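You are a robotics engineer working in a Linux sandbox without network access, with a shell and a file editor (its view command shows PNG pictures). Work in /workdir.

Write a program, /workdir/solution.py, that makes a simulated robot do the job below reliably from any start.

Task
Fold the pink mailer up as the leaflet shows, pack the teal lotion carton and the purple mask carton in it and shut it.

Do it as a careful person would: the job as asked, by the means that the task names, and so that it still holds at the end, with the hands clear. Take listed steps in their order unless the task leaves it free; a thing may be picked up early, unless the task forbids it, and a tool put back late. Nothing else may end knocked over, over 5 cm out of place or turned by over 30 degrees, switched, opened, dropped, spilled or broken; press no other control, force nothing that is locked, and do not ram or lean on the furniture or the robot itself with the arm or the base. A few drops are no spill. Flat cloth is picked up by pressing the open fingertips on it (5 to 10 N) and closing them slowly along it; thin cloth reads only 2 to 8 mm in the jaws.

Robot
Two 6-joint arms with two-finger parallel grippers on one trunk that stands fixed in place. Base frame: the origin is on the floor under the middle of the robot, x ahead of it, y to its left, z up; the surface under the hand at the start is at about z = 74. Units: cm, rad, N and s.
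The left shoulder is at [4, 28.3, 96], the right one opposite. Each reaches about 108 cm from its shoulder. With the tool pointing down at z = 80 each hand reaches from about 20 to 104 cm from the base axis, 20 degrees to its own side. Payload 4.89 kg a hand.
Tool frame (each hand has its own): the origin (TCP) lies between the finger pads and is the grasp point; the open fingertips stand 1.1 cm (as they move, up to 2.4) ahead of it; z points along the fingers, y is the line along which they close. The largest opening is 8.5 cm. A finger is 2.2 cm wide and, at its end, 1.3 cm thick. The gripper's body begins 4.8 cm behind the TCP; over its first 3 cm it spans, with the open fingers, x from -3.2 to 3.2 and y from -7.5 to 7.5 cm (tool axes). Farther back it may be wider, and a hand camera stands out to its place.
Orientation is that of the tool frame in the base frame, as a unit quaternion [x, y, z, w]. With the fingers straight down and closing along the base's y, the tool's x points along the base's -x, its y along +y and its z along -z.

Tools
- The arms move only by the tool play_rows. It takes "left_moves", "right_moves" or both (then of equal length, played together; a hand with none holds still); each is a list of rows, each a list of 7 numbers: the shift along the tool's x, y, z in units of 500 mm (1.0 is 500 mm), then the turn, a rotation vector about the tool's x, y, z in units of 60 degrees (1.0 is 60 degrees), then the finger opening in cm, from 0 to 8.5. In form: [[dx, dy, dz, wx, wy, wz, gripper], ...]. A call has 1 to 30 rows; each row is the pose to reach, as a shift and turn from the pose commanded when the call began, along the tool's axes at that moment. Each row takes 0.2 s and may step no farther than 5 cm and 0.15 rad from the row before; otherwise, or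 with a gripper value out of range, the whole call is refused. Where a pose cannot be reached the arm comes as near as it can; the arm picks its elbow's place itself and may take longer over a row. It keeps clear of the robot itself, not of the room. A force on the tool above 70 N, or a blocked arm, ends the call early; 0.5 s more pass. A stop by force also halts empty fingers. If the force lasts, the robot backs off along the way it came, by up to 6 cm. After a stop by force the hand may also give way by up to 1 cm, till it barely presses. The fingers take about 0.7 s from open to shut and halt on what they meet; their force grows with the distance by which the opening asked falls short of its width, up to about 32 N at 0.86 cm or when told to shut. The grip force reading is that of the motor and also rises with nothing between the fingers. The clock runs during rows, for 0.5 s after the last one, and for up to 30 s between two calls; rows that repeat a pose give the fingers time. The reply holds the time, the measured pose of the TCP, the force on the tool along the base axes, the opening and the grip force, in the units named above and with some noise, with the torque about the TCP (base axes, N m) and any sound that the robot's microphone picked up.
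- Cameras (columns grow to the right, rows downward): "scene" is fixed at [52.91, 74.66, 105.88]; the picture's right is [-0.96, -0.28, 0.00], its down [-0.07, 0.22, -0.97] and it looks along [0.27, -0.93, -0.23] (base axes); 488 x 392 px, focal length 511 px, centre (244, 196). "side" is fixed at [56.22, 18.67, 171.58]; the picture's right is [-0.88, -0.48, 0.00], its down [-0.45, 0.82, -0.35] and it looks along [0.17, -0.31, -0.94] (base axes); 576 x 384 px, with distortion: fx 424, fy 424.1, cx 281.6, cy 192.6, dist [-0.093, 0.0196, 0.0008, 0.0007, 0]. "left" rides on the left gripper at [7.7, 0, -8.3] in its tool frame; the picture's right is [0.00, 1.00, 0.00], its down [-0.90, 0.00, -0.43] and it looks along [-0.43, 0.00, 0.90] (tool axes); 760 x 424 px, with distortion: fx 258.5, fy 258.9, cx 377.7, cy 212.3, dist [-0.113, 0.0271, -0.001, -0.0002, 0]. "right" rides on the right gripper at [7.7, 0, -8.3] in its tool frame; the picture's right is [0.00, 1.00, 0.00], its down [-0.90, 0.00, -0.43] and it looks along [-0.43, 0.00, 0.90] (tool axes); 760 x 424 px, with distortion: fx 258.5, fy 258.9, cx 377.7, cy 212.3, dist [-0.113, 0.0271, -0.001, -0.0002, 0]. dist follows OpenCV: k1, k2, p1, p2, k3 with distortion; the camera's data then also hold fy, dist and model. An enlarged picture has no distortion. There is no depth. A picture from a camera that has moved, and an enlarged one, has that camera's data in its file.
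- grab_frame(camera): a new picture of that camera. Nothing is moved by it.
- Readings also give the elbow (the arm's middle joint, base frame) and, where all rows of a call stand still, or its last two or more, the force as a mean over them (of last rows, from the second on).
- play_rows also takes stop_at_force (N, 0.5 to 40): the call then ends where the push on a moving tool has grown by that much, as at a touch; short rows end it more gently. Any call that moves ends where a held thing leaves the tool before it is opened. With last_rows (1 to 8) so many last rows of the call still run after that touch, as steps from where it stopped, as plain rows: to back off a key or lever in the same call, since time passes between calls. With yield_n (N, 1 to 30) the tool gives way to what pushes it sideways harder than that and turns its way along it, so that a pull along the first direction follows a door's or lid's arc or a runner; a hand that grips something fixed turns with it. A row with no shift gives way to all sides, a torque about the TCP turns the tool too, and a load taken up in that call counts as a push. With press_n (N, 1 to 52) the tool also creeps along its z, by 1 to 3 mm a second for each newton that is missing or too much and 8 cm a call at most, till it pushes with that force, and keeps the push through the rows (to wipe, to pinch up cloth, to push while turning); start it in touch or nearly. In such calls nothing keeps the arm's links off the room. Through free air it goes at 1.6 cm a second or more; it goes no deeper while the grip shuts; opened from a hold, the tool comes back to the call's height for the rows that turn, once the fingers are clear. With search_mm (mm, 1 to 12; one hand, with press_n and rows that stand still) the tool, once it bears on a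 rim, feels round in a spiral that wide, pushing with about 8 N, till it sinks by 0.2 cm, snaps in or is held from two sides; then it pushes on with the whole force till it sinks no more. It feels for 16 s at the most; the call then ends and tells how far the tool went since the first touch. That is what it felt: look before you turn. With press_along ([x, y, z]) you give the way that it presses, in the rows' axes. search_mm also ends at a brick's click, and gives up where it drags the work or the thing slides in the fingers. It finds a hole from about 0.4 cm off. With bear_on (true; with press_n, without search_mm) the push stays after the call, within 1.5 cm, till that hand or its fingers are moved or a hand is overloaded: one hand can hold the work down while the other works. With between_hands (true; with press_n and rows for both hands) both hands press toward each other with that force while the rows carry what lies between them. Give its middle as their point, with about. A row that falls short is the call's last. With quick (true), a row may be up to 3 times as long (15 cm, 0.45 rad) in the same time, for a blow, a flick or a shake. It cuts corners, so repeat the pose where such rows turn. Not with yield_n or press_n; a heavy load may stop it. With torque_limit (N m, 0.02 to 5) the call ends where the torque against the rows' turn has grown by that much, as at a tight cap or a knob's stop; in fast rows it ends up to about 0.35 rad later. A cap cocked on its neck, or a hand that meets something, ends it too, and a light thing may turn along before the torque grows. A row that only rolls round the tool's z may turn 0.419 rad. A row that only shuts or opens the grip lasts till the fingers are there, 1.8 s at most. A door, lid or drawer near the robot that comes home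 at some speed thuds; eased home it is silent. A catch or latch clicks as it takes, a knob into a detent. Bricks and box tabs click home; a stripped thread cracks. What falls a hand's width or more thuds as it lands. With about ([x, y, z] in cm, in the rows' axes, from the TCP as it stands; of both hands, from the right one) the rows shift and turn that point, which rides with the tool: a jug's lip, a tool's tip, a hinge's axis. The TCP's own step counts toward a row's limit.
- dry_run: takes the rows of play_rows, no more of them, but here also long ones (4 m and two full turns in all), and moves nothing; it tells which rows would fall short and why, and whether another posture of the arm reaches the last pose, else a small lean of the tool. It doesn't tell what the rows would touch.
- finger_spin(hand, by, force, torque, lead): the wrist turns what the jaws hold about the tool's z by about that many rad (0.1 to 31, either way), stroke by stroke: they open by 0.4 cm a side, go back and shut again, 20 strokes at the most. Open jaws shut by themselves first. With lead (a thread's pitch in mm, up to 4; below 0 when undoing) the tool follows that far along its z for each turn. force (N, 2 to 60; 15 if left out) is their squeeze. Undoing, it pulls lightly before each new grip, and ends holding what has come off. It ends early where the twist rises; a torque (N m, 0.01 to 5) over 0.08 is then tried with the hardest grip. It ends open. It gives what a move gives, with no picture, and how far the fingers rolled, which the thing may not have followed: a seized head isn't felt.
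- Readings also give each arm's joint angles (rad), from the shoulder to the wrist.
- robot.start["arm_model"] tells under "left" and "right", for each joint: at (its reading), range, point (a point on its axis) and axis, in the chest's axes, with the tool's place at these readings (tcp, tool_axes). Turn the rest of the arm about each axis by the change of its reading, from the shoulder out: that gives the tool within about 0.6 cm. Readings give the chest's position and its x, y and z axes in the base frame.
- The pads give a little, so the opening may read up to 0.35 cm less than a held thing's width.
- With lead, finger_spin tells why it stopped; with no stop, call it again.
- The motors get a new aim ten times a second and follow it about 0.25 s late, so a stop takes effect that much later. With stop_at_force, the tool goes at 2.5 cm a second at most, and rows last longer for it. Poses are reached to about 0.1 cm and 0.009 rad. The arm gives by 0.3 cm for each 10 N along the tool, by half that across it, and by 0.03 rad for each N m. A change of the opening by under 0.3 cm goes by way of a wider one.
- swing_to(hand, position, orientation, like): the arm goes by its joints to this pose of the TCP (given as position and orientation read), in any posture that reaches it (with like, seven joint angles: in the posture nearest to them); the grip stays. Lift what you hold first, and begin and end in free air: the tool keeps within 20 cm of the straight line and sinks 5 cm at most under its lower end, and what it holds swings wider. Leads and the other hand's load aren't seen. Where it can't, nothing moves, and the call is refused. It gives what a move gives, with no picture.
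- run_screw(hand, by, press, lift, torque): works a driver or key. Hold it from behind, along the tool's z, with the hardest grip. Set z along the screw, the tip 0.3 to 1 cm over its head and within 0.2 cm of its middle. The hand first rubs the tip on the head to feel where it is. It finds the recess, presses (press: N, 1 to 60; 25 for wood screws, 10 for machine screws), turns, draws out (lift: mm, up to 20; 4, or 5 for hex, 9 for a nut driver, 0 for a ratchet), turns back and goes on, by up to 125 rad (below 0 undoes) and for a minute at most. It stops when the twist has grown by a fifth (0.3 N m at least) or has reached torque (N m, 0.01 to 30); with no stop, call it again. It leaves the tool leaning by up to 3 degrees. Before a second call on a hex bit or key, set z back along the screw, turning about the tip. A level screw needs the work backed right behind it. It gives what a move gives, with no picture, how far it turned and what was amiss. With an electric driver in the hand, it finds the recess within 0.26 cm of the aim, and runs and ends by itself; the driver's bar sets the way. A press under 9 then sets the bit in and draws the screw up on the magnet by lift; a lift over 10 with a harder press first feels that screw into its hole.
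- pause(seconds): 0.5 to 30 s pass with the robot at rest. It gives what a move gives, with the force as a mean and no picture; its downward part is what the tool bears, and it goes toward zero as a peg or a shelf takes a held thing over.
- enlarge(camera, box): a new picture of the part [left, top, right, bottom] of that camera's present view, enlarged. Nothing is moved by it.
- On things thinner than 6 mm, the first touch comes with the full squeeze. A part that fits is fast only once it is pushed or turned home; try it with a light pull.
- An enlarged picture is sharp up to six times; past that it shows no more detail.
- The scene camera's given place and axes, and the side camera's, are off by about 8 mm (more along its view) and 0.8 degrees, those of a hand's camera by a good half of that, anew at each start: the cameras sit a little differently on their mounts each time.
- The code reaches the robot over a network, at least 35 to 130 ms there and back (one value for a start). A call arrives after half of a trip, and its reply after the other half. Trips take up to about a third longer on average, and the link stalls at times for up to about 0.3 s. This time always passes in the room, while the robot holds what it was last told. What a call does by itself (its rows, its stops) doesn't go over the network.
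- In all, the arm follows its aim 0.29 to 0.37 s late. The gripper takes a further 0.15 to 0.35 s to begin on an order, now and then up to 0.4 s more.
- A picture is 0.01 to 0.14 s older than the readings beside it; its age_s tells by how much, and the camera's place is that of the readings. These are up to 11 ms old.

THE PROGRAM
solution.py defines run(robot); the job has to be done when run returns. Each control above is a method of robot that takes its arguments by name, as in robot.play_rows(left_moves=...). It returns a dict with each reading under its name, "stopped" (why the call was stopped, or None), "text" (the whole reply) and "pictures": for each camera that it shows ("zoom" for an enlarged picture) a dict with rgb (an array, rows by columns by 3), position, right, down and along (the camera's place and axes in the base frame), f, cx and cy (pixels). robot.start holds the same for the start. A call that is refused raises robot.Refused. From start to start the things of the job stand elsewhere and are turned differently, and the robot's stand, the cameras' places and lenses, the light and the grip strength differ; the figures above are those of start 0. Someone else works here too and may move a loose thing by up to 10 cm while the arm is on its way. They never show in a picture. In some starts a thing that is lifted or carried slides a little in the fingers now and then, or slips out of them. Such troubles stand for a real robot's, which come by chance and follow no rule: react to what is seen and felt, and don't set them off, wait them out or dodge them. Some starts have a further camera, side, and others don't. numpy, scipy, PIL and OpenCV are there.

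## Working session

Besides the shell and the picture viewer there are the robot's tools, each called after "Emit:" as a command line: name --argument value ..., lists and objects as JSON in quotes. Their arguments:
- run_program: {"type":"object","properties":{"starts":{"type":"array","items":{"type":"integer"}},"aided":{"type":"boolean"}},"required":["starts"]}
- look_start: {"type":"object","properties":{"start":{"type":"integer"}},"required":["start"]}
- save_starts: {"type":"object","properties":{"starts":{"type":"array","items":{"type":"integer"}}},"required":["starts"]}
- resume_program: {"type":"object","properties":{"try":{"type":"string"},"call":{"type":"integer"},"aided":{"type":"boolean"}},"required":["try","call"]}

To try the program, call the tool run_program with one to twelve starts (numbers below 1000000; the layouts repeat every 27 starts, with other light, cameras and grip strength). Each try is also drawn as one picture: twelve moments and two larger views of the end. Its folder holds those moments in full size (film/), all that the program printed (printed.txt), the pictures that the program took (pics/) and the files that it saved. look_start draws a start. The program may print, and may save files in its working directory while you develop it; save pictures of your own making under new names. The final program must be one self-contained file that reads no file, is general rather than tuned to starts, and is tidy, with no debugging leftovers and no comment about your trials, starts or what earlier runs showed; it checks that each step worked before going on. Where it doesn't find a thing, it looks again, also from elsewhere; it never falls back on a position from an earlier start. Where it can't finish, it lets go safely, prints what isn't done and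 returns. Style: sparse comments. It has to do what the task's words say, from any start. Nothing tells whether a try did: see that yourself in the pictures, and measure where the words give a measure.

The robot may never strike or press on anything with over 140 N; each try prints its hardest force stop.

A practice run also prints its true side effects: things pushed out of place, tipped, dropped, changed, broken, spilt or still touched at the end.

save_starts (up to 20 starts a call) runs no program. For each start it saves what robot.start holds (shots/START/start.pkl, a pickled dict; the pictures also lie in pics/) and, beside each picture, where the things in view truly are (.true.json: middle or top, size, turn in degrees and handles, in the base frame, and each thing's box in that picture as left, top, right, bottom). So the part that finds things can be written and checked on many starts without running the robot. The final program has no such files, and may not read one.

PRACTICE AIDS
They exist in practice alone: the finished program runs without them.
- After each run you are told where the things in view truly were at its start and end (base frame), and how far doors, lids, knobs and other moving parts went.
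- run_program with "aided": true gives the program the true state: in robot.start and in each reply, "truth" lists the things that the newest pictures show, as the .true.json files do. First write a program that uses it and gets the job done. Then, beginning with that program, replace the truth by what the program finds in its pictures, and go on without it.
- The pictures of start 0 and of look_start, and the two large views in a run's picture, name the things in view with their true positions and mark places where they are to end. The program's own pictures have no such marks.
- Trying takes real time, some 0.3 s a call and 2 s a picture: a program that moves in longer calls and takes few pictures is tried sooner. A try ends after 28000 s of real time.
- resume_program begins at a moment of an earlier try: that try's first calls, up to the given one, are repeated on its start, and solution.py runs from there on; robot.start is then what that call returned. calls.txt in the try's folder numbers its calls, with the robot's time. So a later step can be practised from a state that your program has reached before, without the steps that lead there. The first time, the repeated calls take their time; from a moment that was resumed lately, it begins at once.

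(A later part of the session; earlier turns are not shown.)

```bash
cd /workdir; grep -v "PULL\|dry" runs/071_start153/log.txt | cut -c1-200 | awk '/t 551/{f=1} f' | head -90
```

```text
  NOTE held right t 551 [ 49. -15.] [-0.9  0.3] skew 0 None str 56
#334 t552 draw_by:1061 r[ 49.2 -15.3  76.9] lF[ 0. -0.  0.]g8.52 rF[-0.  0.  0.]g0.33 | [58.7, -10.9, 74.2] -15 t0 lfe=99 rw=1   
#335 t554 pinch:1349 r[ 49.1 -15.3  76.9] lF[-0. -0. -0.]g8.52 rF[ 0. -0.  0.]g0.33 | [58.7, -10.9, 74.2] -15 t0 lfe=99 rw=1   
#336 t554 seat:1051 r[ 49.2 -15.4  76.9] lF[ 0. -0. -0.]g8.52 rF[-1. -1.  0.]g0.33 | [58.7, -11.0, 74.2] -15 t0 lfe=100 rw=1   
#337 t556 pull_free:1192 r[ 49.2 -15.4  76.8] lF[ 0.  0. -0.]g8.52 rF[-0.  0.  1.]g8.09 | [58.9, -11.6, 74.2] -14 t0 lfe=58 lo=-1 rw=1   
#338 t558 pull_free:1193 r[ 49.  -15.4  88.9] lF[-0. -0. -0.]g8.52 rF[-1.  1. -0.]g8.09 | [58.9, -12.2, 74.2] -13 t0 lfe=57 lo=-1 rw=1   
#339 t561 stand_by:751 l[52.4 26.1 98.4] r[ 52.4 -26.   98.1] lF[-1.  0. -0.]g0.00 rF[ 0. -0.  0.]g0.01 | [59.1, -13.6, 74.2] -10 t0 lfe=56 lo=-1   
  SEE True n2 q[0.88, 0.87] 0.4s [58.97 -13.51] -10.8 lfe=60 
   TRUE [59.1, -13.7, 74.2] -10 t0 lfe=56 lo=-1 rt=1 ri=2 rw=1
  LEAF True [0.63] [85.21 2.36] -101.0  None
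#342 t563 stand_by:751 l[52.3 25.9 98.2] r[ 52.4 -26.   98.2] lF[-0. -0. -0.]g0.00 rF[ 0. -0.  0.]g0.01 | [59.2, -14.3, 74.2] -9 t0 lfe=56 lo=-1   
  SEE True n2 q[0.87, 0.86] 0.3s [59.11 -14.25] -9.4 lfe=60 
   TRUE [59.2, -14.4, 74.2] -9 t1 lfe=56 lo=-1 rt=1 ri=2 rw=1
  LEAF True [0.63] [85.04 2.10] -99.7  None
#345 t567 push_leaflet:1207 l[85.7 15.  80.2] r[ 81.  -10.4  79.9] lF[ 0. -0. -0.]g0.00 rF[-0. -0.  0.]g0.01 | [59.5, -15.9, 74.2] -7 t1 rt=3 ri=4 rw=1   
#346 t576 push_leaflet:1208 l[98.   9.6 80.2] r[ 98.7 -16.   80. ] lF[ 0. -1. -1.]g0.00 rF[-0.  0.  0.]g0.01 | [78.8, -27.8, 74.2] 9 t1 rt=1 ri=3   
#347 t577 push_leaflet:1210 l[90.1 11.2 88. ] r[ 91.  -14.6  88. ] lF[0. 1. 1.]g0.00 rF[0. 0. 0.]g0.01 | [79.0, -28.1, 74.2] 10 t1 rt=2 ri=3   
#348 t580 stand_by:751 l[52.4 25.8 98.1] r[ 52.2 -25.8  98.3] lF[-1.  0. -0.]g0.00 rF[-1.  0. -0.]g0.01 | [79.3, -28.6, 74.2] 11 t1 lfe=55   
  SEE False n2 q[0.05, 0.05, 0.22, 0.2] 0.8s [59.11 -14.25] -9.4 lfe=60 
   TRUE [79.3, -28.6, 74.2] 11 t1 lfe=55 rt=1 ri=2 rw=1
#351 t584 tour:647 l[ 59.4  36.2 116.5] r[ 59.5 -36.3 116. ] lF[0. 1. 1.]g0.00 rF[-0. -0.  1.]g0.01 | [79.6, -28.9, 74.2] 12 t1 lfe=55   
#354 t586 tour:647 l[ 63.5  13.1 117.3] r[ 63.7 -13.  117.2] lF[ 0. -1.  1.]g0.00 rF[0. 0. 0.]g0.01 | [79.7, -29.0, 74.2] 13 t1    
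#357 t590 tour:647 l[ 72.   34.2 113.3] r[ 72.2 -34.2 113.4] lF[-0.  0.  0.]g0.00 rF[-0. -0.  0.]g0.01 | [80.0, -29.3, 74.2] 14 t1 lfe=55   
#360 t594 stand_by:751 l[52.5 26.  98.2] r[ 52.3 -26.1  98.1] lF[-0. -0. -0.]g0.00 rF[-0.  0.  0.]g0.01 | [80.2, -29.6, 74.2] 15 t1 lfe=55   
  SEE True n6 q[0.01, 0.01, 0.81, 0.81] 2.7s [79.54 -28.99] 12.9 lfe=56 
   TRUE [80.0, -29.3, 74.2] 14 t1 lfe=55 rt=1 ri=2 rw=1
  LEAF True [0.96] [98.20 -3.32] -87.4  [20.6  1.3]
#361 t602 flatten:1221 r[ 75.4 -38.   79.7] lF[ 0. -0. -1.]g0.00 rF[-1. -0.  0.]g7.57 | [80.5, -30.1, 74.2] 17 t1 B=1 lfe=55   
#362 t606 flatten:1222 r[ 74.  -38.4  75.6] lF[ 0.  0. -1.]g0.00 rF[-1. -0. 15.]g7.69 | [80.9, -29.8, 74.1] 18 t0 lfe=33   
#363 t615 flatten:1223  lF[ 0. -0. -0.]g0.00 rF[-1. -1. 10.]g7.71 | [81.0, -29.5, 74.1] 19 t0 lfe=33 ro=1   
#364 t616 lift_off:1375 r[ 74.  -38.5  76.7] lF[ 0.  0. -1.]g0.00 rF[ 1. -1. -2.]g7.51 | [81.0, -29.5, 74.3] 19 t1 B=1 lfe=34   STOP stopped in row 4 (right hand): the held thing left the tool; the co
#365 t617 lift_off:1375 r[ 73.7 -38.4  89.4] lF[0. 0. 1.]g0.00 rF[ 0. -1. -1.]g7.51 | [81.1, -29.6, 74.3] 20 t1 B=1 lfe=35   
#366 t622 stand_by:751 l[52.4 26.  98.2] r[ 52.2 -25.7  98.2] lF[-0.  0. -0.]g0.00 rF[-0. -0.  0.]g0.00 | [81.3, -29.8, 74.3] 20 t1 B=1 lfe=35   
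  SEE True n2 q[0.91, 0.9] 0.5s [81.19 -29.72] 20.5 lfe=37 
   TRUE [81.3, -29.8, 74.3] 20 t1 B=1 lfe=35 rt=1 ri=2 rw=1
  LEAF True [1.04] [99.55 -2.04] -93.4  [20.2  3.2]
#369 t627 flatten:1221 r[ 78.1 -39.6  79.4] lF[ 0. -0. -0.]g0.00 rF[ 0.  0. -0.]g7.53 | [81.4, -29.9, 74.3] 21 t1 B=1 lfe=35 rt=1   
#370 t631 flatten:1222 r[ 76.8 -40.2  75.7] lF[-0.  0.  0.]g0.00 rF[-4. -1. 16.]g7.70 | [81.2, -30.0, 74.2] 21 t1 F=-1 ro=1   
#371 t640 flatten:1223  lF[-0.  0. -0.]g0.00 rF[-1.  1. 11.]g7.68 | [81.3, -29.8, 74.2] 22 t1 F=-2 ro=1   
#372 t641 lift_off:1375 r[ 76.8 -40.2  77.4] lF[ 0.  0. -0.]g0.00 rF[-0. -1.  0.]g7.53 | [81.3, -29.8, 74.3] 22 t2 B=2 lfe=15   STOP stopped in row 4 (right hand): the held thing left the tool; the co
#373 t643 lift_off:1375 r[ 76.9 -40.1  89.3] lF[ 0.  0. -1.]g0.00 rF[ 0. -0.  0.]g7.53 | [81.3, -29.8, 74.3] 22 t2 F=-1 B=1 lfe=16   
#374 t647 stand_by:751 l[52.4 26.  98.2] r[ 52.4 -26.   98.2] lF[ 0. -0. -0.]g0.00 rF[-0.  0.  0.]g0.00 | [81.5, -29.9, 74.3] 22 t1 B=1 lfe=17   
  SEE True n2 q[0.8, 0.87] 0.3s [81.43 -29.79] 22.0 lfe=19 
   TRUE [81.5, -29.9, 74.3] 22 t1 B=1 lfe=17 rt=1 ri=2 rw=1
  LEAF True [1.05] [100.00 -1.85] -96.9  [20.3  4.5]
#377 t649 stand_by:751 l[52.3 25.9 98.2] r[ 52.3 -26.   98.2] lF[-0. -0.  0.]g0.00 rF[0. 0. 0.]g0.00 | [81.5, -29.9, 74.3] 22 t1 B=1 lfe=17   
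  SEE True n2 q[0.88] 0.1s [81.50 -29.83] 22.1 lfe=19 
   TRUE [81.5, -29.9, 74.3] 22 t1 B=1 lfe=17 rt=1 ri=2 rw=1
  LEAF True [1.04] [100.01 -1.80] -97.0  [20.4  4.5]
  SEE teal True q[0.82] [67.11 26.16] -0.9 TRUE [67.4, 26.0, 74.9] 0.0
  SEE purple False q[0.0, 0.26] [70.04 -33.52] -5.4 TRUE [89.8, -43.1, 74.9] -5.0
#381 t653 pick:809 l[66.8 26.  85.4] lF[ 1.  0. -0.]g7.98 rF[ 0. -0.  0.]g0.00 | [81.7, -30.0, 74.3] 22 t1 lfe=17 teal[67.4, 26.0, 74.9]0t0 purp[89.8, -43.1, 74.9]-5t0  
  SEE teal True q[0.82] [67.26 26.21] -0.3 TRUE [67.4, 26.0, 74.9] 0.0
#383 t655 pick:816 l[66.8 26.2 79.6] lF[-1.  1.  0.]g7.98 rF[ 1. -1.  1.]g0.00 | [81.7, -30.0, 74.3] 22 t1  teal[67.4, 26.0, 74.9]0t0 purp[89.8, -43.2, 74.9]-4t0  
#384 t656 pick:817 l[66.9 26.  76.6] lF[ 0. -0.  0.]g7.98 rF[ 0.  1. -0.]g0.00 | [81.8, -30.0, 74.3] 22 t1  teal[67.4, 26.0, 74.9]0t0 purp[89.8, -43.2, 74.9]-4t0  
#385 t658 pick:818 l[66.9 26.  76.6] lF[ 0. -0. -0.]g5.00 rF[-0. -0. -0.]g0.00 | [81.8, -30.1, 74.3] 22 t1  teal[67.4, 26.0, 74.9]0t0 purp[89.8, -43.3, 74.9]-3t0  
#386 t660 pick:822 l[67.  26.2 80.1] lF[ 1.  0. -0.]g5.00 rF[-0. -0.  1.]g0.00 | [81.8, -30.1, 74.3] 22 t1  teal[67.5, 26.2, 78.4]0t0 purp[89.8, -43.3, 74.9]-3t0  
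#388 t661 park:851 l[64.8 37.9 78.2] lF[ 0. -0.  0.]g5.00 rF[ 0.  1. -0.]g0.00 | [81.9, -30.1, 74.3] 22 t1 B=1 teal[65.3, 37.9, 76.5]0t0 purp[89.8, -43.3, 74.9]-3t0  
#389 t663 park:852 l[64.8 38.  76.6] lF[-0.  0.  1.]g5.00 rF[ 0.  0. -1.]g0.00 | [81.9, -30.1, 74.3] 22 t1 B=1 teal[65.3, 38.1, 74.9]0t0 purp[89.8, -43.3, 74.9]-3t0  STOP stopped in row 5 (left hand):
#390 t665 park:854 l[64.8 38.  76.6] lF[-0. -0.  0.]g7.01 rF[0. 0. 0.]g0.00 | [82.0, -30.2, 74.3] 22 t1 B=1 teal[65.3, 38.1, 74.9]0t0 purp[89.8, -43.3, 74.9]-3t0  
#391 t667 park:855 l[64.7 38.  90.6] lF[-1.  1. -0.]g7.01 rF[ 0. -0. -0.]g0.00 | [82.0, -30.2, 74.3] 22 t1 B=1 teal[65.3, 38.1, 74.9]0t0 purp[89.8, -43.4, 74.9]-2t0  
#392 t669 stand_by:751 l[52.5 25.9 98.1] r[ 52.4 -25.9  98.1] lF[-1. -1.  0.]g0.00 rF[ 0.  0. -0.]g0.00 | [82.1, -30.2, 74.3] 23 t1 B=1 lfe=18   
  SEE True n2 q[0.87] 0.1s [82.03 -30.07] 22.7 lfe=20 
   TRUE [82.1, -30.2, 74.3] 23 t1 B=1 lfe=18 rt=1 ri=2 rw=1
  LEAF True [1.05] [100.05 -1.84] -96.8  [20.4  4.9]
  SEE teal True q[0.73] [65.10 38.04] 0.1 TRUE [65.3, 38.1, 74.9] 0.0
#396 t673 pick:809 r[ 70.  -33.5  85.7] lF[0. 0. 0.]g0.00 rF[ 1.  0. -0.]g6.45 | [82.2, -30.2, 74.3] 23 t1 B=1 lfe=18 teal[65.3, 38.1, 74.9]0t0 purp[89.9, -43.4, 74.9]-1t0  
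  SEE purple False q[0.0, 0.03] [70.04 -33.52] -5.4 TRUE [89.9, -43.4, 74.9] -1.0
#398 t674 pick:816 r[ 70.  -33.5  79.6] lF[1. 1. 1.]g0.00 rF[ 0. -0. -1.]g6.45 | [82.2, -30.2, 74.3] 23 t1 B=1 lfe=18 teal[65.3, 38.1, 74.9]0t0 purp[89.9, -43.4, 74.9]-1t0  
#399 t676 pick:817 r[ 69.9 -33.7  76.7] lF[-0. -0. -0.]g0.00 rF[-0.  0.  1.]g6.45 | [82.3, -30.3, 74.3] 23 t1 B=1 lfe=18 teal[65.3, 38.1, 74.9]0t0 purp[89.9, -43.4, 74.9]-1t0  
#400 t678 pick:818 r[ 70.  -33.6  76.8] lF[-0.  0. -0.]g0.00 rF[-0. -0.  1.]g2.45 | [82.3, -30.1, 74.2] 23 t1 B=1 lfe=18 teal[65.3, 38.1, 74.9]0t0 purp[89.9, -43.4, 74.9]-1t0  
#401 t680 pick:819 r[ 70.  -33.6  76.7] lF[ 0. -0.  0.]g0.00 rF[-0.  0.  1.]g6.44 | [82.4, -30.1, 74.3] 23 t1 B=1 lfe=18 teal[65.3, 38.1, 74.9]0t0 purp[89.9, -43.4, 74.9]-1t0  
PRINT move the purple mask carton aside: the purple mask carton is not in the fingers
#402 t682 retreat:768 l[ 51.4  28.6 104.5] lF[-0. -0. -0.]g0.00 rF[ 1. -0.  0.]g6.44 | [82.4, -30.1, 74.3] 23 t1 B=1 lfe=18   
#403 t685 retreat:768 r[ 70.  -33.7  99.7] lF[ 0. -0.  0.]g0.00 rF[ 1. -0. -1.]g6.44 | [82.4, -30.1, 74.3] 23 t1 B=1 lfe=18   
#404 t687 stand_by:751 l[52.2 25.9 98.2] r[ 52.2 -26.1  98.1] lF[ 0. -0. -0.]g0.00 rF[-0.  0. -0.]g0.00 | [82.5, -30.2, 74.3] 23 t1 B=1 lfe=18   
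  SEE True n2 q[0.88] 0.1s [82.41 -30.03] 23.0 lfe=20 
   TRUE [82.5, -30.2, 74.3] 23 t1 B=1 lfe=18 rt=1 ri=2 rw=1
  LEAF True [1.06] [100.18 -1.68] -97.4  [20.5  5.3]
  SEE purple True q[0.0, 0.64] [89.10 -43.09] -3.3 TRUE [89.9, -43.4, 74.9] -1.0
  NOTE draw left front ear 23.0 [ 0.02 -0.01]
#407 t692 slide:1277 l[ 79.1 -10.1  88. ] r[ 79.6 -41.   87.8] lF[ 1. -0.  0.]g0.00 rF[ 0. -0.  0.]g0.00 | [82.6, -30.2, 74.3] 23 t1 B=1 lfe=18   
  SEE True n2 q[0.69] 0.1s [82.70 -30.11] 23.0 lfe=20 
   TRUE [82.6, -30.2, 74.3] 23 t1 B=1 lfe=18 rt=1 ri=2
#410 t694 slide:1284 l[ 79.7 -10.2  79.5] r[ 80.  -41.   79.4] lF[ 0. -0. -0.]g0.00 rF[-0. -0.  0.]g0.00 | [82.6, -30.2, 74.3] 23 t1 B=1 lfe=18   
#411 t695 slide:1285 l[ 79.7 -10.3  78.2] r[ 80.  -41.   78.1] lF[ 0.  0. -1.]g0.00 rF[-0.  0.  2.]g0.00 | [82.7, -30.2, 74.3] 23 t1 lfe=18   STOP stopped in row 2 (right hand): the force on the tool 
PRINT free the blank from the leaflet: something lies on the blank
#412 t698 retreat:768 l[77.8 -8.3 99.9] lF[0. 0. 0.]g0.00 rF[-1. -0.  2.]g0.00 | [82.7, -30.2, 74.3] 23 t1 B=1 lfe=18   
#413 t702 retreat:768 r[ 78.  -43.  100.1] lF[-0. -0. -1.]g0.00 rF[ 0. -0. -0.]g0.00 | [82.8, -30.2, 74.3] 23 t1 B=1 lfe=18   
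#414 t705 stand_by:751 l[52.2 25.8 98.2] r[ 52.3 -25.9  98.2] lF[-0.  1. -0.]g0.00 rF[-0.  0. -0.]g0.00 | [82.8, -30.2, 74.3] 23 t1 lfe=18   
```

```bash
cd /workdir; grep -v "PULL\|dry" runs/071_start183/log.txt | cut -c1-150 | grep "LEAF\|SEE True" | tail -32
```

```text
  SEE True n2 q[0.15, 0.16, 0.97, 0.96] 0.5s [81.11 -15.06] -35.5 lfe=51 
  LEAF True [1.02] [102.99 -11.68] -97.4  [12.2 -0.1]
  SEE True n2 q[0.96, 0.96] 0.2s [81.41 -15.67] -33.2 lfe=23 
  LEAF True [1.05] [103.07 -11.58] -93.9  [12.1 -0.3]
  SEE True n2 q[0.97] 0.1s [81.49 -15.85] -32.9 lfe=21 
  LEAF True [1.07] [103.17 -11.67] -93.6  [12.  -0.4]
  SEE True n2 q[0.98] 0.1s [82.44 -17.94] -29.2 lfe=21 
  LEAF True [1.03] [103.60 -12.35] -89.9  [12.  -0.2]
  SEE True n2 q[0.64] 0.1s [82.89 -18.21] -28.6 lfe=21 
  SEE True n2 q[0.98] 0.1s [82.82 -18.44] -27.4 lfe=20 
  LEAF True [0.97] [103.66 -12.12] -87.9  [12.1 -0.1]
  SEE True n2 q[0.63] 0.2s [83.28 -18.75] -26.7 lfe=20 
  SEE True n2 q[0.97] 0.1s [83.02 -18.89] -24.7 lfe=20 
  LEAF True [0.97] [103.61 -11.70] -85.1  [12.  -0.2]
  SEE True n2 q[0.66] 0.1s [83.56 -19.13] -24.0 lfe=20 
  SEE True n2 q[0.97] 0.1s [83.57 -19.37] -22.1 lfe=20 
  LEAF True [0.99] [103.77 -11.38] -82.2  [11.9 -0.2]
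  SEE True n2 q[0.65] 0.1s [84.10 -19.61] -21.4 lfe=20 
  SEE True n2 q[0.96] 0.1s [83.96 -19.57] -19.4 lfe=18 
  LEAF True [0.97] [103.70 -10.65] -79.3  [11.9 -0.2]
  SEE True n2 q[0.62] 0.2s [84.43 -19.78] -18.6 lfe=18 
  SEE True n2 q[0.96] 0.2s [84.01 -19.17] -17.0 lfe=19 
  LEAF True [0.99] [102.99 -9.44] -75.3  [-4.5 -0. ]
  SEE True n2 q[0.67] 0.2s [84.70 -19.42] -16.1 lfe=23 
  SEE True n2 q[0.09, 0.92] 0.4s [75.90 -10.27] -22.8 lfe=22 
  LEAF True [0.97] [95.70 -2.69] -80.8  [-4.6  0.1]
  SEE True n2 q[0.65] 0.1s [76.48 -10.33] -22.1 lfe=22 
  SEE True n2 q[0.98] 0.1s [72.76 -6.53] -23.2 lfe=21 
  LEAF True [0.97] [92.72 0.15] -81.1  [-5.4  0.1]
  SEE True n2 q[0.71] 0.1s [73.12 -6.29] -23.1 lfe=21 
  SEE True n2 q[0.95] 0.1s [69.97 -4.79] -22.2 lfe=22 
  LEAF True [0.92] [90.41 1.70] -82.6  [10.4 -0.1]
```

```bash
cd /workdir; grep -c "LEAF True" runs/071_start153/log.txt runs/071_start180/log.txt; python3 geo.py 071_start153:2 071_start153:4 071_start153:7 071_start153:8 071_start153:10 071_start180:99
```

```text
runs/071_start153/log.txt:23
runs/071_start180/log.txt:13
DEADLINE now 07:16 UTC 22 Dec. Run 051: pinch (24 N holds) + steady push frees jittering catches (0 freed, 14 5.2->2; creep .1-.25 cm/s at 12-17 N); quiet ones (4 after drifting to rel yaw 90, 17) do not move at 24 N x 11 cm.
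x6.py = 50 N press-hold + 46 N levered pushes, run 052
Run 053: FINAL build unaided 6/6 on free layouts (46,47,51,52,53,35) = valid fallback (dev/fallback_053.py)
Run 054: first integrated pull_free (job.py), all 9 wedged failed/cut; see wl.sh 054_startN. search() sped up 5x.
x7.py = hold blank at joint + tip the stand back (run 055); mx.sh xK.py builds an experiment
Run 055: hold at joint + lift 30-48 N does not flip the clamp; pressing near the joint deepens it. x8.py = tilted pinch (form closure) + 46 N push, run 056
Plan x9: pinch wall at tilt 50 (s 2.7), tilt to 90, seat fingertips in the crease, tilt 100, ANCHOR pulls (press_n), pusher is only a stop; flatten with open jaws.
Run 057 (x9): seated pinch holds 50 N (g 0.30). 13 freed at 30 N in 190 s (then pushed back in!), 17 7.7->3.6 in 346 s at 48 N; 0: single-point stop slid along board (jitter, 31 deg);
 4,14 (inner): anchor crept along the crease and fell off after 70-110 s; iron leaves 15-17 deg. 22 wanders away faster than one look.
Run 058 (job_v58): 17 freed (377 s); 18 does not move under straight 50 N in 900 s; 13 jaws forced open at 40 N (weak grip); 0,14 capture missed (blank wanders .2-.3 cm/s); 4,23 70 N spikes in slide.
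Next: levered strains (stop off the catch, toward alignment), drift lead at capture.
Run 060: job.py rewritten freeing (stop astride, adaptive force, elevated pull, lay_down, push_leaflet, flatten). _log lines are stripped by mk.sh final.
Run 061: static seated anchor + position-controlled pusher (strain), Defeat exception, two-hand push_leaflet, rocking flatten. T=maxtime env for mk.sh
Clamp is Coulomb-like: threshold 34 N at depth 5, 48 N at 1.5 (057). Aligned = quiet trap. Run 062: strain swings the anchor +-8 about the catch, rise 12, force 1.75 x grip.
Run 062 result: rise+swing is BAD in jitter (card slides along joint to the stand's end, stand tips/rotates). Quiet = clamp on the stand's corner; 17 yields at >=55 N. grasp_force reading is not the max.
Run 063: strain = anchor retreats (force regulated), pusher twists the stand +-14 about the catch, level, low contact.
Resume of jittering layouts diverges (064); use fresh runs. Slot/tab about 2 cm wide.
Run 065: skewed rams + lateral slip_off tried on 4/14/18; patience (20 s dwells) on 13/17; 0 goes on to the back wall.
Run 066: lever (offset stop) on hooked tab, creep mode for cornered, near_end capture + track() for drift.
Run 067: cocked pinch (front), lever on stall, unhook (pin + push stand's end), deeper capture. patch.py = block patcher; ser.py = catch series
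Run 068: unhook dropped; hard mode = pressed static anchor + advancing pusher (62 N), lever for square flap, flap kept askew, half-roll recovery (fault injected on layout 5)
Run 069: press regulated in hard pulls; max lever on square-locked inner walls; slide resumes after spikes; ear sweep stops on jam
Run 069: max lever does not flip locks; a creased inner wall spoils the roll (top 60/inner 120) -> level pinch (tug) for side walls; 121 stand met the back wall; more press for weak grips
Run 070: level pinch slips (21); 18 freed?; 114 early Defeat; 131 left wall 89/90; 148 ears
```

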